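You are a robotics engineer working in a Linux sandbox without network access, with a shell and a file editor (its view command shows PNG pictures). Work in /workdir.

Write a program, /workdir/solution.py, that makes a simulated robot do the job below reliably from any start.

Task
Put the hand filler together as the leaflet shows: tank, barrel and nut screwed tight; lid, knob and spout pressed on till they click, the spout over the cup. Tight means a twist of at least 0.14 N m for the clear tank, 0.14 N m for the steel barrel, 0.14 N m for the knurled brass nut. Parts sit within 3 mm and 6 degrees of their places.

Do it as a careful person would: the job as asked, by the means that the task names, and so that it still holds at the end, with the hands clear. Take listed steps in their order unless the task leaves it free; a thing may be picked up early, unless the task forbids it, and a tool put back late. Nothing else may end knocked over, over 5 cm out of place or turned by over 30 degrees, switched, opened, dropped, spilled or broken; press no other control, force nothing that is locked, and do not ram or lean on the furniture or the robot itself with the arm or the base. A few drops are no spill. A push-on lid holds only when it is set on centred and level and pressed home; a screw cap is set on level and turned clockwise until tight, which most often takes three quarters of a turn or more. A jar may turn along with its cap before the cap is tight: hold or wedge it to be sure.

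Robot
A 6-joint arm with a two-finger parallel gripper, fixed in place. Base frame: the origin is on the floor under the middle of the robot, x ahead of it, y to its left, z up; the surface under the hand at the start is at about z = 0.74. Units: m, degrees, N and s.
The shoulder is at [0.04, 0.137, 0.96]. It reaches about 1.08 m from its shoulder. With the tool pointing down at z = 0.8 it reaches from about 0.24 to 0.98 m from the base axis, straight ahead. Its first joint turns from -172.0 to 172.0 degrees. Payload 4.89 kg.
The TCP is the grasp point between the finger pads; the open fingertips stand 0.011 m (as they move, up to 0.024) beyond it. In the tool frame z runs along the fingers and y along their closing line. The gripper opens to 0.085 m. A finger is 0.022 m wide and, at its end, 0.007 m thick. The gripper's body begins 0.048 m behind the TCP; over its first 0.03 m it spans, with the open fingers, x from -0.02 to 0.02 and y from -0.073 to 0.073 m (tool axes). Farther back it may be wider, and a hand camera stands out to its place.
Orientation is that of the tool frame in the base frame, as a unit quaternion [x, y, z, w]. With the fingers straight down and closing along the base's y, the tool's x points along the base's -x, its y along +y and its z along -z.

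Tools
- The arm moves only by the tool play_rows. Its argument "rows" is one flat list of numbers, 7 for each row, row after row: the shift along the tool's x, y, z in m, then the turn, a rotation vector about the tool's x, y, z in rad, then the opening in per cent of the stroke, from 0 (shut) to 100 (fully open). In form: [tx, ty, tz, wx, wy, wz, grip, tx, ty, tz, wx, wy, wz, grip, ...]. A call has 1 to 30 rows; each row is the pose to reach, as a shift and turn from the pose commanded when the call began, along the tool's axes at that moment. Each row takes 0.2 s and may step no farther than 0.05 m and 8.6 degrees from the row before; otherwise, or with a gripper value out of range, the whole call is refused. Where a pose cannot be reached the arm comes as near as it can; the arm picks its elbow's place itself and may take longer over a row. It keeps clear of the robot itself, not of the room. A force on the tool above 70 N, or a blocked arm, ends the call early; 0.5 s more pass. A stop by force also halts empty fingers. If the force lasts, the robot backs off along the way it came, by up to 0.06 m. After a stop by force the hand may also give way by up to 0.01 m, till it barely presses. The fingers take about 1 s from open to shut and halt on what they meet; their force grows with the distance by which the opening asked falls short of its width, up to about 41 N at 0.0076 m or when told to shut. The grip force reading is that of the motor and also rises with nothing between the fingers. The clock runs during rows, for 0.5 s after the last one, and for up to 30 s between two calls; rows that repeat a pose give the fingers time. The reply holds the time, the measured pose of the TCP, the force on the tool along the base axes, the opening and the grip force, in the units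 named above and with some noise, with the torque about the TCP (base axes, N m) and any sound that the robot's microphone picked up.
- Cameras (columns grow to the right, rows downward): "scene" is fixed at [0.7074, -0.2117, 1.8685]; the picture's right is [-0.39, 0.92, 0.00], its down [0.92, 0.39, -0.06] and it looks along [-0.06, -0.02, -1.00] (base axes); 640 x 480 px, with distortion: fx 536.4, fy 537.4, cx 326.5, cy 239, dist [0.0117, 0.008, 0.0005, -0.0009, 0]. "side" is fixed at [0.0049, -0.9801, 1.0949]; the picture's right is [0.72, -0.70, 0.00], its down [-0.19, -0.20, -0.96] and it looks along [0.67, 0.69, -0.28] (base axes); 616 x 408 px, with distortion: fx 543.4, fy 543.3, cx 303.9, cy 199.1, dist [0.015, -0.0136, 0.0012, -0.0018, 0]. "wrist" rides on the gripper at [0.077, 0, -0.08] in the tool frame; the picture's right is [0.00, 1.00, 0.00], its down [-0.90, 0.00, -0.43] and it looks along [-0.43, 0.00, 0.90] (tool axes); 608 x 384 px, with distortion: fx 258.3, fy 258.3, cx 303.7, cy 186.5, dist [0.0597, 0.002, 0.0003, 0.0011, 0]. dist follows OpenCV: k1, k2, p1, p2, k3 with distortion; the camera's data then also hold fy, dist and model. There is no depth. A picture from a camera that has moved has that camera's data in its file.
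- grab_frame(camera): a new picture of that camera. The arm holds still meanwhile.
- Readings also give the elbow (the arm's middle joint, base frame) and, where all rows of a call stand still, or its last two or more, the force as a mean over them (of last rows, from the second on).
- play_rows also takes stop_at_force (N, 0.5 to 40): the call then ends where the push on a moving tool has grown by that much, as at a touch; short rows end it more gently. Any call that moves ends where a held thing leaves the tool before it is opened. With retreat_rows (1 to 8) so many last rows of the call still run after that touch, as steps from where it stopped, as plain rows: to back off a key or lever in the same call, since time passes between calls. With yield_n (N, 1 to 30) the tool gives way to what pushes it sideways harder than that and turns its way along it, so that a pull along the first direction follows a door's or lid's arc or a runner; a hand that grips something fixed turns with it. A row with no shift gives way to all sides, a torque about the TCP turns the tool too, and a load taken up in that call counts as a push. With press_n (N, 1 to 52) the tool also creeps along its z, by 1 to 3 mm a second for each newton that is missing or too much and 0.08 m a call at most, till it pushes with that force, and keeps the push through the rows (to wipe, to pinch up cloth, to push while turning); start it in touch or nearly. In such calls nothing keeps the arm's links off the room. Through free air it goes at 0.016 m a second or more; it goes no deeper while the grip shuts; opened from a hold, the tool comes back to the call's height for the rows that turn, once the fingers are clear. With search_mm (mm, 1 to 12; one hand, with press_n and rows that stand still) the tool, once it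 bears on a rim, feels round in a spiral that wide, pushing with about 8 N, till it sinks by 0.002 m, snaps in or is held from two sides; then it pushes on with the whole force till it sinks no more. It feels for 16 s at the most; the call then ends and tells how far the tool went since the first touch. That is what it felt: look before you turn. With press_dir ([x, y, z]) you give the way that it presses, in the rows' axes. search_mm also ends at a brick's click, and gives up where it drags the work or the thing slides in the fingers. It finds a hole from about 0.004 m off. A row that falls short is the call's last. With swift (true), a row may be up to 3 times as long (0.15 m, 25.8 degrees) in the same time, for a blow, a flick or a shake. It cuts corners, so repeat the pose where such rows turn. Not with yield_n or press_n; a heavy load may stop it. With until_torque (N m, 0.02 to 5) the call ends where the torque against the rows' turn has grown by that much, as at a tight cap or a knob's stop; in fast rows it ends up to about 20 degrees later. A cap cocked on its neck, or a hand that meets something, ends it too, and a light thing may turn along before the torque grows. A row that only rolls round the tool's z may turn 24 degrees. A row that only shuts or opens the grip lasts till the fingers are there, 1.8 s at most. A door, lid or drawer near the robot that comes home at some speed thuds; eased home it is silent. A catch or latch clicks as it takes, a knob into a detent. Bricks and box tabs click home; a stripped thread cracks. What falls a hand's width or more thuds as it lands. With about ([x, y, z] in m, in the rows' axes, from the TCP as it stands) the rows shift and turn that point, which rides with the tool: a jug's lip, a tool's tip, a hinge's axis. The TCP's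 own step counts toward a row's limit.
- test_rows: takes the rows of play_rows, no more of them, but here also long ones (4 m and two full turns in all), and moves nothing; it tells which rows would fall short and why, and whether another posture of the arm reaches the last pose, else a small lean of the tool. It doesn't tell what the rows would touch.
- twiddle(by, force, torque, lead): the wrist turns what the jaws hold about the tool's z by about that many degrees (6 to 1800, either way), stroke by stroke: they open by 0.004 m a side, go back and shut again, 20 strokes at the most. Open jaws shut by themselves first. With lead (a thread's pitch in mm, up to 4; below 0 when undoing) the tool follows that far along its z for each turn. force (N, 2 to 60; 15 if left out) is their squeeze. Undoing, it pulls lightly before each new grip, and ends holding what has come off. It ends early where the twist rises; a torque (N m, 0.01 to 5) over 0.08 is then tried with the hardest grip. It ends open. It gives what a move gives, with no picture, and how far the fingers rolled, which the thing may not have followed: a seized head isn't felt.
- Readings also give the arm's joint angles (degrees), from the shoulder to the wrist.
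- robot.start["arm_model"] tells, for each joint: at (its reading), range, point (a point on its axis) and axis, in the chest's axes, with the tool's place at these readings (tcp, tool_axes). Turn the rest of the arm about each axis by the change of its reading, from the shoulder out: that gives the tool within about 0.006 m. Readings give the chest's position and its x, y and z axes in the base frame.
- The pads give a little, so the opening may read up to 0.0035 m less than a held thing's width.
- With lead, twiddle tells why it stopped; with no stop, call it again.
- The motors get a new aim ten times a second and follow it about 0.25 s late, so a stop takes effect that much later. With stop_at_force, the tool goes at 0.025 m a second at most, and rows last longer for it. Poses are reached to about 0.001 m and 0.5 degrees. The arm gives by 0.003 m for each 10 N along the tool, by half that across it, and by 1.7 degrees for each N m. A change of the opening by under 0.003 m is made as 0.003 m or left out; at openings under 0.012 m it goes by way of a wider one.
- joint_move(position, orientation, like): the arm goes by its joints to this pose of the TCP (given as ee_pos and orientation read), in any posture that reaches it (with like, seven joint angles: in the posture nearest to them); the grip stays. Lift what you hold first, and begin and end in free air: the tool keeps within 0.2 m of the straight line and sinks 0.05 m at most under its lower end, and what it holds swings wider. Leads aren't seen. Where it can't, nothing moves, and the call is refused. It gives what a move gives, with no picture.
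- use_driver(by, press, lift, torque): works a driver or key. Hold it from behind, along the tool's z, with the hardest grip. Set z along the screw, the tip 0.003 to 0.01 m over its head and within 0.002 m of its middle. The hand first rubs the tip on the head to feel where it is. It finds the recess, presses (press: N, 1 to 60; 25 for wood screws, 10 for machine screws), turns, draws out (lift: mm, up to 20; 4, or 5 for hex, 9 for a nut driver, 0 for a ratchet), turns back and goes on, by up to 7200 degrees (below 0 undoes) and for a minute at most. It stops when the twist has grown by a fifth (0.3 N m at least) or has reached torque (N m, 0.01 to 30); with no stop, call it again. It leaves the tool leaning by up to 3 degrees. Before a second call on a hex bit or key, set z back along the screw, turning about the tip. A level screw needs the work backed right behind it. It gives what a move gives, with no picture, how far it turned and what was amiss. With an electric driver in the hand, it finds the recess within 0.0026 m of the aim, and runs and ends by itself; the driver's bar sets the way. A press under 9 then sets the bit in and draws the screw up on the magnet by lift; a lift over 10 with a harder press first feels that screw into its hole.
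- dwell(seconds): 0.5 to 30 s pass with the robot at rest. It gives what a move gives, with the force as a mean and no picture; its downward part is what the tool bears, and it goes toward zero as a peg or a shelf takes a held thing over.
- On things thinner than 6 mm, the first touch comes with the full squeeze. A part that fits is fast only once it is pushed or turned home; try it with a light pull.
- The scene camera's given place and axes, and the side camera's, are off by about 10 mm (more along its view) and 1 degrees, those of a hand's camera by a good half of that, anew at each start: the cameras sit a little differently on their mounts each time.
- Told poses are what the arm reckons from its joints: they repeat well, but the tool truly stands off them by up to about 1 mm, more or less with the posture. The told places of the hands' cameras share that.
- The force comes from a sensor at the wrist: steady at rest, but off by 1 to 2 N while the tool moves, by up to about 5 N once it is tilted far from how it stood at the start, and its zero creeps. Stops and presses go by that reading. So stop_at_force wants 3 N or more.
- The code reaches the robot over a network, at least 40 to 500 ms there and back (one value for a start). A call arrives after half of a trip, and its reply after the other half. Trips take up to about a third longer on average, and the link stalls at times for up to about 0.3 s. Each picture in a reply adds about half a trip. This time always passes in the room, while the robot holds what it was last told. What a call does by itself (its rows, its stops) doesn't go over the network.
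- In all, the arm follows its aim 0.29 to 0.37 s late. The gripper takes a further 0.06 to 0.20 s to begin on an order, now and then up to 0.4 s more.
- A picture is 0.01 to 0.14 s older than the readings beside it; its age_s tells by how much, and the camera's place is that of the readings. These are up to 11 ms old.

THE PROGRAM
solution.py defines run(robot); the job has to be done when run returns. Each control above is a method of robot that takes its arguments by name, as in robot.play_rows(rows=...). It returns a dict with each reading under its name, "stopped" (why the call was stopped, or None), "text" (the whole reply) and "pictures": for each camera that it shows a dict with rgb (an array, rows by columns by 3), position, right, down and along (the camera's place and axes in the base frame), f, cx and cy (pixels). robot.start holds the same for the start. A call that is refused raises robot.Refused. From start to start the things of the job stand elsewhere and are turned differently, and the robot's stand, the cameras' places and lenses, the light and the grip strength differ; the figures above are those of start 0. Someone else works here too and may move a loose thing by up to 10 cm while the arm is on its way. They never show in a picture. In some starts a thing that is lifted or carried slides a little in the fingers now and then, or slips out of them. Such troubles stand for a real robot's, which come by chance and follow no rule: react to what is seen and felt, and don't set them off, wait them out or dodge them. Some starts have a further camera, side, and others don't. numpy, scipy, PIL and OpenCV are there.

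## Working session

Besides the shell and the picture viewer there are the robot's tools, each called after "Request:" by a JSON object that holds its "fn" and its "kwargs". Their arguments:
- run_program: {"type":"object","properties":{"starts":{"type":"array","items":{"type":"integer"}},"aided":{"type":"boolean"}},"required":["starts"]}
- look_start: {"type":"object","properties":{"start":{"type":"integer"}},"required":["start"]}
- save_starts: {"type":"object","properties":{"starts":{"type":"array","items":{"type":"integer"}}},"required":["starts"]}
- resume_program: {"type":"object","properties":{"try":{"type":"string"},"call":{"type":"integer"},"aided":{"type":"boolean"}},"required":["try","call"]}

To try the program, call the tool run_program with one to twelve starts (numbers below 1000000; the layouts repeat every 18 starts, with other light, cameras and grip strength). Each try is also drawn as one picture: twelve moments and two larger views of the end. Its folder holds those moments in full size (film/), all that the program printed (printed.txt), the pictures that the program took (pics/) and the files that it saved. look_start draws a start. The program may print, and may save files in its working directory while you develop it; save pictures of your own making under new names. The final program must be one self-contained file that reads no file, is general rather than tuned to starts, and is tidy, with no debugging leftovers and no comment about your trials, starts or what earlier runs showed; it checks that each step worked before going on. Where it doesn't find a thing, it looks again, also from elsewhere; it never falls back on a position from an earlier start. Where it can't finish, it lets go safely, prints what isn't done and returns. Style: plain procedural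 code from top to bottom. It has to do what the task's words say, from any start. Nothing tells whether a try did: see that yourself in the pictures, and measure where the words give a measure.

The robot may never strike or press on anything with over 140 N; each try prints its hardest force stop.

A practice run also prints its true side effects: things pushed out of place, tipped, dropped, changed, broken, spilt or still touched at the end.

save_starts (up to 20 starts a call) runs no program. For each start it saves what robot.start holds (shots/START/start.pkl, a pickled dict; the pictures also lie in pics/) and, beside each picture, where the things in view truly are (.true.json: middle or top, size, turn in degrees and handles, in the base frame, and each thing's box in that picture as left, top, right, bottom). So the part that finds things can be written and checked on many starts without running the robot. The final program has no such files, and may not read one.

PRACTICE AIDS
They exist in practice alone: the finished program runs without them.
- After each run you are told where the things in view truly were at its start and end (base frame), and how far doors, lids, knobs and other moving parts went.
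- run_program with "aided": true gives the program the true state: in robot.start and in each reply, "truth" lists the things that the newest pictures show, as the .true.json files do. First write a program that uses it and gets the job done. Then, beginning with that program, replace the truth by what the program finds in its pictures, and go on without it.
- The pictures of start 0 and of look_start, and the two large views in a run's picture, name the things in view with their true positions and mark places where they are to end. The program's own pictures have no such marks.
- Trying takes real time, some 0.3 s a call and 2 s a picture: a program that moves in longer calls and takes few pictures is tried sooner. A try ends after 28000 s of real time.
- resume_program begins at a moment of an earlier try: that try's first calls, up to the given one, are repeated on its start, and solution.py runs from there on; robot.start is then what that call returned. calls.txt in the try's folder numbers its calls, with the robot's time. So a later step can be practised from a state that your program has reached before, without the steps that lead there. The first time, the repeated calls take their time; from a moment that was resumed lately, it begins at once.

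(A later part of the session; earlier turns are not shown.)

```bash
cd /workdir && cat src/e_planning.py
```

```text
# ---------------------------------------------------------------- planning

OPEN = 0.085
ARM_RADII = np.array([0.075, 0.065, 0.065, 0.06, 0.055, 0.055])
STAND = standing([tube((0, 0, 0), np.eye(4), 820, 270)], pose(BASE * [1, 1, 0]))
APPROACH, LIFT = 0.04, 0.045
SLANTS = (0, 12, 24, 35, 45, 55, 70, 90, 110, 125, 135, 145, 160)


def room(X, radii, obstacles):
    """For each row of balls, how far it is from the table and the obstacles, up to 4 cm."""
    shape, X = X.shape[:-1], X.reshape(-1, 3)
    radii = np.broadcast_to(radii, shape).ravel()
    free = np.minimum(X[:, 2] - TABLE - radii, 0.04)
    low, high = X.T - radii - 0.04, X.T + radii + 0.04
    for solid in obstacles:
        outer = put(solid['T'], solid['skin'])
        near = np.flatnonzero(low[2] < outer[:, 2].max())
        for k in (0, 1):
            near = near[(low[k, near] < outer[:, k].max()) & (high[k, near] > outer[:, k].min())]
        if len(near):
            free[near] = np.minimum(free[near], distance(solid, X[near]) - radii[near])
    return free.reshape(shape).min(-1)


def clearance(T, gap, obstacles, load=np.zeros((0, 3))):
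    """How far the hand, the points that it carries and the arm keep off everything; -1 out of reach."""
    q, reached = inverse(T)
    balls = np.vstack([hand_balls(gap), np.c_[load, np.zeros(len(load))]])
    X, arm = put(T, balls[:, :3]), arm_points(q)
    arm = np.concatenate([arm, arm[:, :1] + np.array([[0.4], [0.7]]) * (arm[:, 1:2] - arm[:, :1])], 1)
    free = np.minimum(room(X, balls[:, 3], obstacles), room(arm, ARM_RADII, obstacles + STAND) - 0.005)
    if world['edge'] is not None:
        big = balls[:, 3] > 0.02
        walls = np.c_[on_table(X[:, big], True) - balls[big, 3], on_table(arm[:, 1:4], True) - ARM_RADII[1:4]]
        free = np.minimum(free, walls.min(1) + 0.01)
    return np.where(reached, free, -1)


def effort(a, b):
    """How far the joints turn between tool poses, in degrees, with the last one counting less."""
    return (np.degrees(np.abs(inverse(a)[0] - inverse(b)[0])) * [1, 1, 1, 1, 1, 0.4]).max(1)


def joint_line(a, b, step):
    """Tool poses from a to b along a line of the joints, no more than step and 6 degrees apart."""
    qa, qb = inverse(np.array([a, b]))[0]
    fine = forward(np.linspace(qa, qb, 41))
    turn = Rotation.from_matrix(fine[1:, :3, :3] @ fine[:-1, :3, :3].transpose(0, 2, 1)).magnitude().max()
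    n = int(40 * max(np.linalg.norm(np.diff(fine[:, :3, 3], axis=0), axis=1).max() / step, np.degrees(turn) / 6)) + 1
    path = forward(np.linspace(qa, qb, n + 1))[1:]
    path[-1] = b
    return path


def route(start, goal, gap, obstacles, load, step):
    """The lowest path that keeps well off everything, or None. It rests a moment at each corner."""
    ends = np.array([start, goal])
    at_ends = clearance(ends, gap, obstacles, load)
    options = []
    for rise in (None, 0.0, 0.03, 0.06, 0.1, 0.15, 0.22):
        for inward in (0, 0.07, 0.16):
            vias = ends.copy()
            if rise is not None:
                vias[:, 2, 3] = ends[:, 2, 3].max() + rise
            vias[:, :2, 3] -= inward * unit(ends[:, :2, 3] - BASE[:2])
            if not inverse(vias)[1].all() and (rise is not None or inward):
                continue
            corners = [start] + [T for T, end in zip(vias, ends) if np.abs(T - end).max() > 0.002] + [goal]
            legs = [joint_line(a, b, step) for a, b in zip(corners, corners[1:])]
            path = np.vstack([np.vstack([leg, leg[-1:]]) for leg in legs])[:-1]
            between = np.vstack([joint_line(a, b, 0.008) for a, b in zip(corners, corners[1:])])
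            away = np.linalg.norm(between[:, None, :2, 3] - ends[:, :2, 3], axis=2)
            wanted = np.minimum((at_ends + 0.3 * away).min(1), 0.025) - 0.002
            free = clearance(between, gap, obstacles, load)
            lack = (wanted - free).max()
            if lack <= 0:
                return path
            if (free > np.minimum(wanted, 0.004)).all():
                options.append((lack, path))
    return min(options, key=lambda option: option[0])[1] if options else None


def viewpoint(start, X, without, other=None, slant=30):
    """A tool pose from which the camera has a clear, close view of the points X, unlike that from the other eye."""
    p = X.mean(0)
    ways = [(yaw, pitch, roll, far) for yaw in range(-150, 151, 30) for pitch in (-35, -20, -5, 10, 25)
            for roll in (-20, 0, 20) for far in (0.17, 0.21, 0.27)]
    T = np.array([aimed(p, bearing(p)[0] + yaw, pitch, roll, far) for yaw, pitch, roll, far in ways])
    eyes = put(T, CAMERA[None, :3, 3])[:, 0]
    cost = (0.008 * effort(T, start) + np.abs(ways) @ [0, 0.005, 0.01, 10] + 0.03 * np.abs(angle(eyes - p, UP) - slant)
            + (0 if other is None else 0.08 * np.maximum(45 - angle(eyes - p, other - p), 0)))
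    cost[clearance(T, OPEN, solids()) < 0.022] = np.inf
    others = solids_near(p, 0.15, without)
    best = np.inf, None
    for k in np.argsort(cost)[:120]:
        if cost[k] < best[0]:
            covered = np.any([hidden(solid, X, eyes[k]) for solid in others] + [X[:, 0] > 9], axis=0).mean()
            best = min(best, (cost[k] + 5 * covered + 3 * shunned(T[k]), T[k]), key=lambda b: b[0])
    return best[1]


def aimed(p, yaw, pitch, roll, far):
    """The tool pose at which the camera looks at p from so far off."""
    T = facing(yaw, pitch, roll)
    return shifted(T, p - put(T @ CAMERA, UP * far))


def shunned(T):
    """How often tool poses much like these have failed before."""
    return sum((np.linalg.norm(T[..., :3, 3] - S[:3, 3], axis=-1) < 0.03) & (np.abs(T - S)[..., :3, :3].max((-1, -2)) < 0.3)
               for S in world['shunned'])


def grips(name):
    """Ways to hold a part across its y or by its ends: the tool's pose in its frame; width, slant, lever and merit of each."""
    P = PARTS[name]
    if 'grips' not in P:
        poses, figures = [], []
        for r, z0, z1 in P['holds']:
            line, tip = np.arange(z0, z1, 0.5 * MM)[:, None] * UP, tip_reach(2 * r)
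            for slant in np.unique(np.r_[SLANTS, -np.array(SLANTS), 180]):
                spots = [(across, depth) for across in ((-6, 0, 6) if slant % 180 else (0,)) for depth in (2, 3.5, 5, 8, 12)]
                for z in np.linspace(z0 + 3 * MM, z1 - 3 * MM, min(int((z1 - z0) / 0.004) + 1, 6)):
                    for across, depth in spots:
                        G = pose(UP * z) @ spin(slant, 1) @ DOWN @ pose((across * MM, 0, depth * MM - tip))
                        X = put(inv(G), line)
                        touch = (np.abs(X[:, 0]) < 0.0105) & (X[:, 2] < tip - 0.5 * MM) & (X[:, 2] > tip - 0.025)
                        if touch.sum() >= 10:
                            inside = put(inv(G), P['skin'])
                            deep = tip - inside[np.abs(inside[:, 0]) < 0.02, 2].min(initial=tip)
                            merit = 20 * (1 - np.exp(-touch.sum() / 20)) - 300 * abs(X[touch, 0].mean()) - 100 * (r + deep)
                            poses.append(G)
                            figures.append((2 * r, abs(slant), abs(line[touch, 2].mean() - P['height'] / 2), merit))
        for depth in (-2, 1, 4, 8) if P['height'] < OPEN - 0.006 else ():
            poses.append(pose(P['middle']) @ spin(90, 1) @ DOWN @ spin(90) @ pose(UP * (depth * MM - tip_reach(P['height']))))
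            figures.append((P['height'], 90, 0, 0.5 * depth - 8))
        P['grips'] = np.array(poses), np.array(figures)
    return P['grips']


def worth(free, least=1.2 * MM):
    return np.where(free > least, -14 * np.exp(-np.abs(free) / 0.002), -np.inf)


def strain(tilt):
    return 0.07 * tilt + 0.002 * tilt ** 2


def best_placing(name, G, width, targets, obstacles, seated):
    """Of the target poses of a part held at G, the one that suits the arm best, and its merit."""
    P = PARTS[name]
    if P['round']:
        targets = np.vstack([targets, targets @ spin(180)])
    T = targets @ G
    tilt = angle(T[:, :3, 2], -UP)
    q, reached = inverse(T)
    merit = -strain(tilt) - 0.02 * np.degrees(np.abs(q[:, 5]) + np.abs(q[:, 4] - np.pi / 2)) - 20 * shunned(T)
    keep = reached & (tilt < 62) & inverse(shifted(T, UP * (P['mouth'] - P['seat'][2] + 0.02 if seated else LIFT)))[1]
    if not keep.any():
        return None, -np.inf
    targets, T, merit = targets[keep], T[keep], merit[keep]
    free = clearance(T, width, obstacles)
    if seated and P['fit'] == 'screw':
        free[:] = np.minimum(free, clearance(T, min(width + 0.02, OPEN), obstacles)).min()
    elif free.max() > MM:
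        for back in (0, APPROACH):
            free = np.minimum(free, clearance(T @ pose(-UP * back), width + 0.006, obstacles))
    merit = merit + worth(free)
    return targets[merit.argmax()], merit.max()


def best_opening(T, width, obstacles):
    """For each grasp, the opening with which the fingers get there most freely, and that freedom."""
    gaps = np.minimum(width + np.array([0.015, 0.01, 0.006]), OPEN)
    way = (T[:, None] @ np.array([pose(-UP * back) for back in (0, 0.008, 0.018, 0.029, APPROACH)])).reshape(-1, 4, 4)
    free = np.array([clearance(way, gap, obstacles).reshape(len(T), -1).min(1) for gap in gaps])
    return gaps[free.argmax(0)], free.max(0)


def plan_move(name, targets, steepest=180, seated=False, least=1.2 * MM):
    """A grasp with which a part can be taken from where it lies to one of the target poses, or None."""
    P, A = PARTS[name], world['parts'][name]
    holds, figures = grips(name)
    able = (figures[:, 1] <= steepest) & (np.abs(figures[:, 1] - angle(targets[0, :3, 2], UP)) < 62)
    holds, (width, slant, lever, merit) = holds[able], figures[able].T
    level = np.degrees(np.arctan2(A[2, 1], A[2, 0]))
    ends = (A, turned_over(name, A))[:1 + P['either_end']]
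    frames = np.array([end @ spin(roll + level * (1 - 2 * k)) for k, end in enumerate(ends) for roll in range(0, 360, 10)])
    T = (frames[:, None] @ holds).reshape(-1, 4, 4)
    frame, hold = np.divmod(np.arange(len(T)), len(holds))
    tilt, slope = angle(T[:, :3, 2], -UP), np.abs(T[:, 2, 1])
    merit = merit[hold] - 150 * lever[hold] * np.hypot(*A[:2, 2]) - strain(tilt) - 10 * slope
    kept = np.flatnonzero((tilt < 62) & (slope < 0.7))
    q, reached = inverse(T[kept])
    merit[kept] -= 0.015 * np.degrees(np.abs(q[:, 5])) + 20 * shunned(T[kept])
    kept = kept[reached & inverse(shifted(T[kept], UP * LIFT))[1]]
    bound = merit - strain(np.abs(slant[hold] - angle(targets[0, :3, 2], UP)))
    kept = kept[np.argsort(-bound[kept])]
    others, own = solids((name,)), standing(P['body'], A)
    best, placings = dict(merit=-np.inf), {}
    for batch in np.array_split(kept, len(kept) // 200 + 1):
        for w in np.unique(width):
            some = batch[(width[hold[batch]] == w) & (bound[batch] > best['merit'] + 2)]
            if len(some):
                balls = hand_balls(w)
                some = some[room(put(T[some], balls[:, :3]), balls[:, 3], own) > -0.6 * MM]
            if len(some):
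                shut = clearance(T[some], w, others)
                some, shut = some[shut > least], shut[shut > least]
            if not len(some):
                continue
            gaps, free = best_opening(T[some], w, others + own)
            gains = worth(np.minimum(free, shut), least)
            for k, gap, gain in sorted(zip(some, gaps, gains), key=lambda c: -bound[c[0]] - c[2]):
                if bound[k] + gain > best['merit'] + 2:
                    G, key = (holds[hold[k]], hold[k]) if P['round'] else (inv(A) @ T[k], k)
                    if key not in placings:
                        placings[key] = best_placing(name, G, w, targets, others, seated)
                    if merit[k] + gain + placings[key][1] > best['merit']:
                        best = dict(merit=merit[k] + gain + placings[key][1], part=T[k] @ inv(G), hold=G, gap=gap,
                                    width=w, target=placings[key][0])
    return best if 'hold' in best else None


def plan_fitting(name):
    """A grasp that takes a standing part straight to its seat, or None."""
    P, lean = PARTS[name], angle(world['parts'][name][:3, 2], UP)
    if (min(lean, 180 - lean) if P['either_end'] else lean) > 8:
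        return None
    release = seat_of(name) if P['fit'] != 'sink' else shifted(seat_of(name), UP * (P['mouth'] - P['seat'][2] - 0.014))
    targets = np.array([release @ spin(yaw) for yaw in (range(0, 180, 15) if P['round'] else (0,))])
    return plan_move(name, targets, 0 if P['fit'] == 'screw' else 12, True)


def free_spot(name):
    """A place on the bare table, within easy reach and well away from everything."""
    azimuth = bearing(world['fixtures']['foot'][:3, 3])[0]
    X = np.array([place_at(azimuth + a, r) for a in range(-52, 53, 4) for r in np.arange(0.4, 0.72, 0.02)])
    free = np.minimum.reduce([distance(solid, X + UP * 0.01) for solid in solids((name,))] + [on_table(X) - 0.02])
    trip = np.linalg.norm(X - world['parts'][name][:3, 3], axis=1)
    return X[np.argmax(np.minimum(free, 0.13) - 0.06 * trip - 0.2 * np.abs(bearing(X)[1] - 0.55))]


def plan_standing(name):
    """A grasp that stands a part up on a free spot or, failing that, lays it there with its top toward the robot."""
    spot = pose(free_spot(name))
    plan = plan_move(name, np.array([spot @ spin(yaw) for yaw in range(0, 180 if PARTS[name]['round'] else 360, 15)]), 55)
    lying = [turn for turn in resting(name) if abs(turn[2, 2]) < 0.5]
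    yaws = bearing(spot[:3, 3])[0] + 180 + np.arange(-75, 76, 25)
    targets = np.array([spot @ spin(yaw) @ turn for turn in lying[-1 if PARTS[name]['round'] else 0:] for yaw in yaws])
    for least in (1.2 * MM, -0.5 * MM) if lying else ():
        plan = plan or plan_move(name, targets, least=least)
    return plan
```

```bash
cd /workdir && cat src/c_vision.py src/d_finding.py
```

```text
# ---------------------------------------------------------------- pictures

TABLE_TINT = np.float32([0.93, 1.09, 0.94])

world = dict(
    mount=np.eye(4),  # how the wrist camera sits off its told place
    fixtures={},      # poses of the foot, the boards and the leaflet
    parts={},         # poses of the parts that lie about or are fitted
    fitted=[],        # the parts that are in their seats
    shunned=[],       # tool poses that came to nothing
    doubted=[],       # names and places of parts that seemed to be there but could not be taken
    table=None,       # the colour of the table top
    edge=None,        # the table's outline
)


def project(view, X):
    """Pixels and depths of points in the base frame."""
    X = put(view['C'], X)
    return X[..., :2] / np.maximum(X[..., 2:], 1e-3) * view['f'] + view['c'], X[..., 2]


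def sample(image, uv, how=cv2.INTER_LINEAR):
    flat = uv.reshape(-1, 2).astype(np.float32)
    padded = np.vstack([flat, np.zeros((1024 - len(flat) % 1024, 2), np.float32)]).reshape(-1, 1024, 2)
    out = cv2.remap(image, padded, None, how).reshape(-1, *image.shape[2:])
    return out[:len(flat)].reshape(*uv.shape[:-1], *image.shape[2:])


def make_view(picture, tool, gap):
    f, c, size = picture['f'], np.array([picture['cx'], picture['cy']]), picture['rgb'].shape[1::-1]
    lens, plain = (np.array([[f, 0, c[0]], [0, fy, c[1]], [0, 0, 1]]) for fy in (picture.get('fy', f), f))
    x, y = cv2.initUndistortRectifyMap(lens, np.array(picture.get('dist', [0] * 5), float), None, plain, size, cv2.CV_32FC1)
    rgb = cv2.remap(picture['rgb'].astype(np.float32), x, y, cv2.INTER_CUBIC, borderMode=cv2.BORDER_REPLICATE)
    valid = (x > 3) & (y > 3) & (x < size[0] - 4) & (y < size[1] - 4)
    valid[[0, -1]] = valid[:, [0, -1]] = False
    axes = Rotation.from_matrix(np.c_[picture['right'], picture['down'], picture['along']]).as_matrix()
    view = dict(f=f, c=c, image=cv2.GaussianBlur(rgb.clip(1, 255), (0, 0), 0.6), valid=valid, tool=tool, gap=gap,
                told=pose(picture['position'], axes))
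    return place_view(view)


def place_view(view):
    """Applies the camera's calibration, and notes for each pixel how far the view is free of the hand."""
    view['C'] = world['mount'] @ inv(view['told'])
    view['eye'] = inv(view['C'])[:3, 3]
    view['near'] = view['valid'].astype(np.float32) * 9
    balls = hand_balls(view['gap'])
    uv, depth = project(view, put(view['tool'], balls[:, :3]))
    for k in np.argsort(-depth):
        if depth[k] > 0.025:
            size = int(view['f'] * (1.15 * balls[k, 3] + 0.8 * MM) / depth[k]) + 1
            cv2.circle(view['near'], tuple(int(u) for u in uv[k]), size, float(depth[k] - balls[k, 3]), -1)
    view['near'] *= view['valid']
    view['maps'] = {}
    return view


def in_sight(view, X):
    uv, depth = project(view, X)
    return (depth > 0.03) & (depth < sample(view['near'], uv, cv2.INTER_NEAREST))


def edge_maps(view, spread):
    """Edge strength for twelve directions, widened by spread pixels."""
    if spread not in view['maps']:
        image = cv2.GaussianBlur(view['image'], (0, 0), 0.7)
        level = image.mean(2, keepdims=True) + 40
        gx, gy = (cv2.Sobel(image, cv2.CV_32F, k, 1 - k, ksize=3, scale=0.125) / level for k in (1, 0))
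        xx, xy, yy = (gx * gx).sum(2), (gx * gy).sum(2), (gy * gy).sum(2)
        a = np.arange(12, dtype=np.float32)[:, None, None] * np.float32(np.pi / 12)
        g = np.sqrt(np.maximum(np.cos(a) ** 2 * xx + np.sin(2 * a) * xy + np.sin(a) ** 2 * yy, 0))
        g = np.maximum(g - 1.5 * np.roll(g, 6, axis=0) - 0.005, 0)
        g = (255 * g / (g + 0.04) * (view['near'] > 1)).astype(np.uint8)
        disc = cv2.getStructuringElement(cv2.MORPH_ELLIPSE, (2 * spread + 1,) * 2)
        view['maps'][spread] = np.array([cv2.GaussianBlur(cv2.dilate(m, disc), (0, 0), 0.3 + spread / 2) for m in g])
    return view['maps'][spread]


def scan(views, body, T, offsets, spread=0, count=80):
    """How well the outline of a body at T, shifted by each of the offsets, lies on edges of the pictures."""
    total, weight = np.zeros((2, len(offsets)))
    for view in views:
        X, D = outline(body, put(inv(T), view['eye']))
        uv, depth = project(view, put(T, X))
        way = project(view, put(T, X + 1e-4 * D))[0] - uv
        length = np.linalg.norm(way, axis=1) * np.abs(depth)
        k = np.searchsorted(np.cumsum(length), (np.arange(count) + 0.5) / count * length.sum())
        heading = np.round(np.arctan2(way[k, 0], -way[k, 1]) / np.pi * 12).astype(int) % 12
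        P = (put(view['C'] @ T, X[k]).astype(np.float32) + (offsets @ view['C'][:3, :3].T).astype(np.float32)[:, None]).T
        x, y = (np.clip(P[i] / np.maximum(P[2], 1e-3) * np.float32(view['f']) + np.float32(view['c'][i] + 0.5),
                        0, view['near'].shape[1 - i] - 1).astype(int) for i in (0, 1))
        total += edge_maps(view, spread)[heading[:, None], y, x].mean(0) / 255
        weight += (view['near'][y, x] > 1).mean(0)
    return total / (weight + 0.25)


def match(view, body, T, reach, others):
    """For the visible outline points of a body: the nearest edge across each, and a weight."""
    X, D = outline(body, put(inv(T), view['eye']))
    uv, depth = project(view, put(T, X))
    way = project(view, put(T, X + 1e-4 * D))[0] - uv
    length = np.minimum(np.linalg.norm(way, axis=1) * depth / (1e-4 * view['f']), 1)
    keep = in_sight(view, put(T, X)) & (length > 0.15)
    for solid in others:
        keep &= ~hidden(solid, put(T, X), view['eye'])
    X, uv, way, length = X[keep], uv[keep], unit(way[keep]), length[keep]
    across = way[:, ::-1] * [1, -1]
    s = np.arange(-reach - 1, reach + 1.01, 0.5)
    line = sum(sample(view['image'], (uv + k * way)[:, None] + across[:, None] * s[:, None]) for k in (-1, 0, 1)) / 3
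    g = np.linalg.norm(line[:, 2:] - line[:, :-2], axis=2) / (line[:, 1:-1].mean(2) + 40)
    a, b, c, s = g[:, :-2], g[:, 1:-1], g[:, 2:], s[2:-2]
    merit = ((b >= a) & (b > c)) * b / (b + 0.15) * np.exp(-(s / reach) ** 2)
    best = np.arange(len(X)), merit.argmax(1)
    a, b, c, found = a[best], b[best], c[best], merit[best] > 0
    offset = s[best[1]] + found * 0.25 * (a - c) / np.minimum(a - 2 * b + c, -1e-9)
    return X, uv + across * offset[:, None], across, found * b * b / (b * b + body[0]['contrast'] ** 2) * length, length


def fit(views, body, T, loose, reaches=(4, 3, 2, 1.5, 1.5), pivot=np.zeros(3), others=(), mount=None, axes=np.eye(3)):
    """Moves the pose T till the body's outline lies on the pictures' edges; returns it and the share that does.

    loose: how far it may be off along and about the axes. With mount, the camera's seat is fitted too."""
    centre = pose(put(T, pivot), axes)
    loose = np.r_[loose, [] if mount is None else mount] + 1e-7
    start = world['mount']

    def state(x):
        seat = nudge(x[6:]) @ start if len(x) > 6 else start
        cameras = [seat @ inv(view['told']) for view in views]
        return centre @ nudge(x) @ inv(centre) @ T, [dict(v, C=C, eye=inv(C)[:3, 3]) for v, C in zip(views, cameras)], seat

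    def misses(x):
        at, seen, _ = state(x)
        return np.concatenate([((project(v, put(at, m[0]))[0] - m[1]) * m[2]).sum(1) for v, m in zip(seen, matches)])

    x = np.zeros(len(loose))
    for reach in reaches:
        at, seen, _ = state(x)
        matches = [match(view, body, at, reach, others) for view in seen]
        strength, length = (np.concatenate([m[k] for m in matches]) for k in (3, 4))
        r = misses(x)
        J = np.stack([(misses(x + d) - r) / 1e-5 for d in np.eye(len(x)) * 1e-5], 1)
        step = 0 * x
        for width in (0.5, 0.4, 0.3, 0.2):
            w = strength / (1 + ((r + J @ step) / (width * reach)) ** 2) ** 2 / 4
            step = -np.linalg.solve(J.T @ (J * w[:, None]) + np.diag(loose ** -2), J.T @ (w * r) + x / loose ** 2)
        x = x + step
    at, _, world['mount'] = state(x)
    return at, (strength / (1 + (misses(x) / 0.6) ** 2)).sum() / (length.sum() + 8)


def colours(view):
    """Each pixel's brightness against the table's, and its red-blue and green tints."""
    if 'colours' not in view:
        a = view['image'] / world['table'] * TABLE_TINT
        level = a.mean(2)
        view['colours'] = np.dstack([level, (a[..., 0] - a[..., 2]) / level, a[..., 1] / level - 1]).astype(np.float32)
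        bare = (likeness(view['colours'], *BARE) > 0.5) & (view['near'] > 1)
        if bare.mean() > 0.03:
            view['colours'][..., 0] /= np.median(level[bare])
    return view['colours']


BARE = np.array([(TABLE_TINT[0] - TABLE_TINT[2]), TABLE_TINT[1]]) / TABLE_TINT.mean() - [0, 1], (0.4, 1.8)
BORE = np.array([0.0, 0.03]), (0, 0.45)  # a standing barrel mirrors the table, and shows mainly by its dark bore


def likeness(colour, tint, shade):
    size = np.linalg.norm(tint)
    share = np.clip(colour[..., 1:] @ tint / size ** 2, 0.7, 1.4) if size > 0.2 else np.ones(1)
    grain = np.maximum(0.025 / (colour[..., 0] + 0.01), 0.05 + 0.1 * size)
    off = np.linalg.norm((colour[..., 1:] - share[..., None] * tint) * [1, 1.5], axis=-1) / grain
    dark = np.maximum(np.maximum(shade[0] - colour[..., 0], colour[..., 0] - shade[1]), 0) / 0.08
    return np.exp(-0.5 * (off ** 2 + dark ** 2))


def vote(views, X, tint, shade):
    """How like the given colour the points X look, over the pictures that show them."""
    total, count = np.zeros((2, *X.shape[:-1]))
    for view in views:
        seen = in_sight(view, X)
        if 'leaflet' in world['fixtures']:
            seen[seen] = ~hidden(standing([SHADE], world['fixtures']['leaflet'])[0], X[seen], view['eye'])
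        total[seen] += likeness(sample(colours(view), project(view, X[seen])[0]), tint, shade)
        count += seen
    return total / (count + 0.1)


# ---------------------------------------------------------------- finding things

FLAT = np.array([1, 1, 0, 0, 0, 0]), np.array([0, 0, 0, 0, 0, 1])
CELL = 0.004


def solids(without=()):
    """All known solids in the base frame."""
    things = [(FIXTURES[name], T) for name, T in world['fixtures'].items() if name not in without]
    things += [(PARTS[name]['body'], T) for name, T in world['parts'].items() if name not in without]
    return [solid for body, T in things for solid in standing(body, T)]


def solids_near(p, reach, without=()):
    return [solid for solid in solids(without) if distance(solid, p[None])[0] < reach]


def seat_of(name):
    return world['fixtures']['foot'] @ pose(PARTS[name]['seat'])


def turned_over(name, T):
    return T @ pose(UP * PARTS[name]['height']) @ spin(180, 1)


def at_seat(name, above=0.012, T=None):
    """Whether a part sits in its seat, or no more than so far above it. The piston has play in the barrel."""
    P, play = PARTS[name], 2 if name == 'piston' else 1
    T = inv(seat_of(name)) @ (world['parts'][name] if T is None else T)
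    if P['either_end'] and T[2, 2] < 0:
        T = turned_over(name, T)
    off = (put(T, P['middle']) - P['middle']) / play
    lean = max(angle(T[:3, 2], UP) / play, 0 if P['round'] else angle(T[:3, 0], np.eye(3)[0]))
    return np.hypot(*off[:2]) < 0.003 and -0.003 < off[2] < above and lean < 6


def showing(views, p, most=3):
    """The pictures that show a place from nearest by."""
    around = p + lattice((0.012, 0.012, 0), 0.012)
    views = [view for view in views if in_sight(view, around).mean() > 0.6]
    return sorted(views, key=lambda view: np.linalg.norm(view['eye'] - p))[:most]


def find_fixture(views, name, centre, span, yaws):
    """The pose and the score of a foot, board or leaflet within span of the centre."""
    body, offsets = FIXTURES[name], lattice((span, span, 0), 0.01)
    scores = np.array([scan(views, body, pose(centre) @ spin(yaw), offsets, 4, 100) for yaw in yaws])
    found = []
    for k in np.argsort(-scores.max(1))[:6]:
        T = pose(centre + offsets[scores[k].argmax()]) @ spin(yaws[k])
        found.append(fit(views, body, T, 0.01 * FLAT[0] + 0.05 * FLAT[1], (9, 7, 5, 3, 2, 2)))
    return max(found, key=lambda f: f[1])


def calibrate(views):
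    """Finds the wrist camera's true seat, and the foot with it, from pictures all round the foot."""
    loose, play = 0.01 * FLAT[0] + 0.05 * FLAT[1] + [0, 0, 0.001, 0, 0, 0], np.repeat([0.005, 0.01], 3)
    tried = []
    for start in np.random.default_rng(0).normal(size=(30, 6)) * play * 0.7:
        world['mount'] = nudge(start if tried else 0 * start)
        T, score = fit(views, FIXTURES['foot'], world['fixtures']['foot'], loose, (12, 10, 8, 6, 4, 3, 2), mount=play)
        tried.append((score, T, world['mount']))
        score, T, world['mount'] = max(tried, key=lambda t: t[0])
        if len(tried) > 5 and score > 0.4:
            break
    world['fixtures']['foot'], score = fit(views, FIXTURES['foot'], T, loose, (3, 2, 2, 1.5), mount=play)
    return score


def ground(centre, span):
    """A square grid of places on the table, the boards and the foot."""
    n = 2 * round(span / CELL) + 1
    X = lattice((span, span, 0), CELL) + [centre[0], centre[1], TABLE]
    for name, T in world['fixtures'].items():
        for top in standing(FIXTURES[name][:{'foot': 2, 'leaflet': 0}.get(name, 1)], T):
            X[np.all(np.abs(put(inv(top['T']), X)[:, :2]) < top['half'][:2], axis=1), 2] = top['T'][2, 3] + top['half'][2]
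    return X.reshape(n, n, 3)


def grounded(name, T):
    """The pose raised or lowered till the middle of the part's lowest side is level with the top under it."""
    P = PARTS[name]
    heights = put(T, P['skin'] if abs(T[2, 2]) < 0.999 else np.outer([0, P['height']], UP))[:, 2]
    return shifted(T, UP * (ground(put(T, P['middle']), 0)[0, 0, 2] - heights.min()))


def learn_table(views):
    """The colour of the table, and its outline as far as the pictures show it."""
    around = lattice((0.5, 0.5, 0), 0.01) + world['fixtures']['foot'][:3, 3]
    around = around[bearing(around)[1] < bearing(world['fixtures']['foot'][:3, 3])[1]]
    seen = np.vstack([sample(view['image'], project(view, around[in_sight(view, around)])[0]) for view in views])
    green = seen[:, 1] / seen.mean(1)
    world['table'] = np.median(seen[np.abs(green - np.percentile(green, 75)) < 0.015], axis=0)
    X = ground(world['fixtures']['foot'][:3, 3], 0.9)[::3, ::3]
    bare = ndimage.binary_opening(vote(views, X, *BARE) > 0.55, iterations=2)
    patches = ndimage.label(ndimage.binary_dilation(bare, iterations=3))[0] * bare
    top = X[patches == np.bincount(patches[bare]).argmax()]
    world['edge'] = cv2.convexHull(top[:, :2].astype(np.float32))[:, 0]


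def on_table(X, walls=False):
    """How far inside the table's outline the places lie; with walls, only its ends and its far side count."""
    inward = unit(np.roll(world['edge'], -1, axis=0) - world['edge'])[:, ::-1] * [-1, 1]
    offset = (world['edge'] * inward).sum(1)
    counts = (inward @ BASE[:2] - offset > 0.2) | (not walls)
    return (X[..., :2] @ inward[counts].T - offset[counts]).min(-1, initial=9)


def resting(name):
    """The ways in which a part comes to rest on a flat top: poses with its middle over the origin."""
    P = PARTS[name]
    outer = P['skin'] - P['middle']
    if P['round']:
        leans = np.arange(0, 91 if P['either_end'] else 181)
        height = np.array([-put(spin(lean, 1), outer)[:, 2].min() for lean in leans])
        turns = [spin(lean, 1) for lean in leans[height <= ndimage.minimum_filter1d(height, 9, mode='mirror')]]
    else:
        turns = [np.eye(4), spin(180, 1), spin(90, 1) @ spin(11), spin(90, 1) @ spin(169)]
    return [shifted(T, -UP * put(T, outer)[:, 2].min()) @ pose(-P['middle']) for T in turns]


def tint_score(views, name, T):
    P = PARTS[name]
    inner = np.array([(r * 0.7 * np.cos(a), r * 0.7 * np.sin(a), z0 + (z1 - z0) * k) for r, z0, z1 in P['holds']
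                      for k in (0.3, 0.7) for a in np.arange(5) * 1.257])
    score = np.sort(vote(views, put(T, inner), P['tint'], P['shade']))[len(inner) // 3:].mean()
    if name == 'barrel' and T[2, 2] > 0.9:
        score = max(score, vote(views, put(T, lattice((0.004, 0.004, 0), 0.004) + UP * P['height']), *BORE).mean())
    return score


def as_solid(views, name):
    """The pictures as they suit a part: for the spring, its colour alone, with the gaps between its coils filled."""
    if name != 'spring':
        return views
    for view in views:
        if 'coil' not in view:
            like = likeness(colours(view), PARTS[name]['tint'], (0.12, 2)).astype(np.float32)
            like = cv2.GaussianBlur(np.minimum(3 * like, 1), (0, 0), 0.6)
            like = cv2.morphologyEx(like, cv2.MORPH_CLOSE, cv2.getStructuringElement(cv2.MORPH_ELLIPSE, (13, 13)))
            view['coil'] = dict(image=np.dstack([60 + 80 * like] * 3), maps={})
    return [dict(view, **view['coil']) for view in views]


def refine(views, name, T, off=0.003, reaches=(4, 3, 2, 1.5, 1.5), level=True):
    """Fits a part's pose; one that stands on end stays level, unless told otherwise."""
    P = PARTS[name]
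    lean = 0 if level and abs(T[2, 2]) > 0.9999 else 0.12
    loose = [off, off, off, lean, lean, 0 if P['round'] and not lean else 0.15]
    others = solids_near(put(T, P['middle']), 0.09, (name, 'tank'))
    return fit(as_solid(views, name), P['body'], T, loose, reaches, P['middle'], others)


def poses_at(views, name, p, span, turns, spread=1):
    """Fits of a part within span of the place p, from the turns that look most promising."""
    P = PARTS[name]
    offsets, seen = lattice(span, 0.003), as_solid(views, name)
    tried = []
    for turn in turns:
        yaws = [0] if P['round'] and abs(turn[2, 2]) > 0.9999 else range(0, 360, 10 if P['height'] > 0.04 else 15)
        scores = np.array([scan(seen, P['body'], pose(p) @ spin(yaw) @ turn, offsets, spread) for yaw in yaws])
        best = scores.max(1)
        peaks = np.flatnonzero(best >= ndimage.maximum_filter1d(best, 3, mode='wrap'))
        tried += [(best[k], pose(p + offsets[scores[k].argmax()]) @ spin(yaws[k]) @ turn)
                  for k in peaks[np.argsort(-best[peaks])][:2]]
    tried.sort(key=lambda t: -t[0])
    return [refine(views, name, T) for score, T in tried[:6] if score > 0.7 * tried[0][0]]


def could_rest(name, T):
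    """How believable a pose is: a part neither floats nor sinks into other things, and mostly lies flat."""
    X = put(T, PARTS[name]['skin'])
    upright, above = abs(T[2, 2]) > 0.9, X[:, 2].min() - TABLE
    afloat = min([above] + [distance(solid, X).min() for solid in solids_near(X.mean(0), 0.07, (name,))])
    holding = ['parts board', 'fittings board'] if upright else []
    if upright and np.linalg.norm((T - seat_of(name))[:2, 3]) < 0.008 and X[:, 2].min() > seat_of(name)[2, 3] - 0.004:
        holding += ['foot', *world['fitted']]
    others = solids_near(X.mean(0), 0.07, (name, *holding)) + standing([SHADE], world['fixtures']['leaflet'])
    sunk = -min([above] + [distance(dict(solid, bore=0), X).min() for solid in others])
    flat = min(abs(angle(T[:3, 2], UP) - angle(turn[:3, 2], UP)) for turn in resting(name)) < 2
    on_foot = 'foot' not in holding and ground(X.mean(0), 0)[0, 0, 2] > TABLE + 0.009
    doubts = sum(other == name and np.linalg.norm(p - put(T, PARTS[name]['middle'])) < 0.015 for other, p in world['doubted'])
    return (1 if flat else 0.9) * (0.7 if on_foot else 1) * 0.8 ** doubts / (1 + (max(afloat, sunk, 0) / 0.007) ** 2)


def ranked(views, name, fits):
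    """The fits, best first, weighed by the part's colour and by whether it could rest so."""
    return sorted([(T, score * tint_score(views, name, T) ** 0.5 * could_rest(name, T)) for T, score in fits], key=lambda f: -f[1])


def candidates(views, name, centre, span, expected=()):
    """Scored poses of a part: where it is expected, and at the places within span of the centre that have its colour."""
    P = PARTS[name]
    X = ground(centre, span)
    lifted = X + UP * np.clip(P['height'] / 2, 0.008, 0.02)
    like = vote(views, lifted, P['tint'], P['shade']) * (on_table(X) > 0.012)
    if name == 'barrel':
        like = np.maximum(like, 2 * vote(views, X + UP * P['height'], *BORE) ** 2 * (on_table(X) > 0.012))
    for solid in solids((name,)):
        some = like > 0.05
        like[some] *= distance(dict(solid, bore=0), lifted[some]) > 0.002
    like = ndimage.gaussian_filter(like, P['holds'][:, 0].max() / CELL / 2)
    peaks = np.argwhere((like >= ndimage.maximum_filter(like, 11)) & (like > max(0.06, 0.3 * like.max())))
    found = []
    for i, j in sorted(peaks, key=lambda ij: -like[tuple(ij)])[:8]:
        near = showing(views, lifted[i, j])
        reach = 0.008 + 0.3 * max(P['height'], P['radius'])
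        found += ranked(near, name, poses_at(near, name, X[i, j], (reach, reach, 0), resting(name)))[:1]
    for T in expected:
        near = showing(views, put(T, P['middle']))
        found += [(T, 1.5 * score) for T, score in ranked(near, name, [refine(near, name, T, 0.002)])] if near else [(T, 0.25)]
    return sorted(found, key=lambda f: -f[1])


def explained(views, name, T):
    """How much of the pictures' edges a pose accounts for, less a share of those that it misses."""
    matches = [match(view, PARTS[name]['body'], T, 1.5, ()) for view in as_solid(views, name)]
    return sum(strength.sum() - 0.2 * length.sum() for *_, strength, length in matches)


def study(views, name, guess):
    """The pose and the score of a part that close pictures show near the guess, however it lies."""
    P = PARTS[name]
    middle = put(guess, P['middle'])
    fits = [refine(views, name, guess), refine(views, name, guess, level=False)]
    turns = [pose(R=turn[:3, :3]) @ pose(-P['middle']) for turn in resting(name)]
    if P['round']:
        turns += [spin(lean, 1) @ pose(-P['middle']) for lean in range(15, 90 if P['either_end'] else 180, 15)]
    else:
        turns += [spin(90, 1) @ spin(roll) @ pose(-P['middle']) for roll in range(-180, 1, 20)]
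    fits += poses_at(views, name, middle, (0.009, 0.009, 0.006), turns, 2)
    T, score = ranked(views, name, fits)[0]
    both = [(T, score)] + ranked(views, name, [refine(views, name, turned_over(name, T))])
    return max((f for f in both if f[1] >= 0.7 * score), key=lambda f: explained(views, name, f[0]))
```

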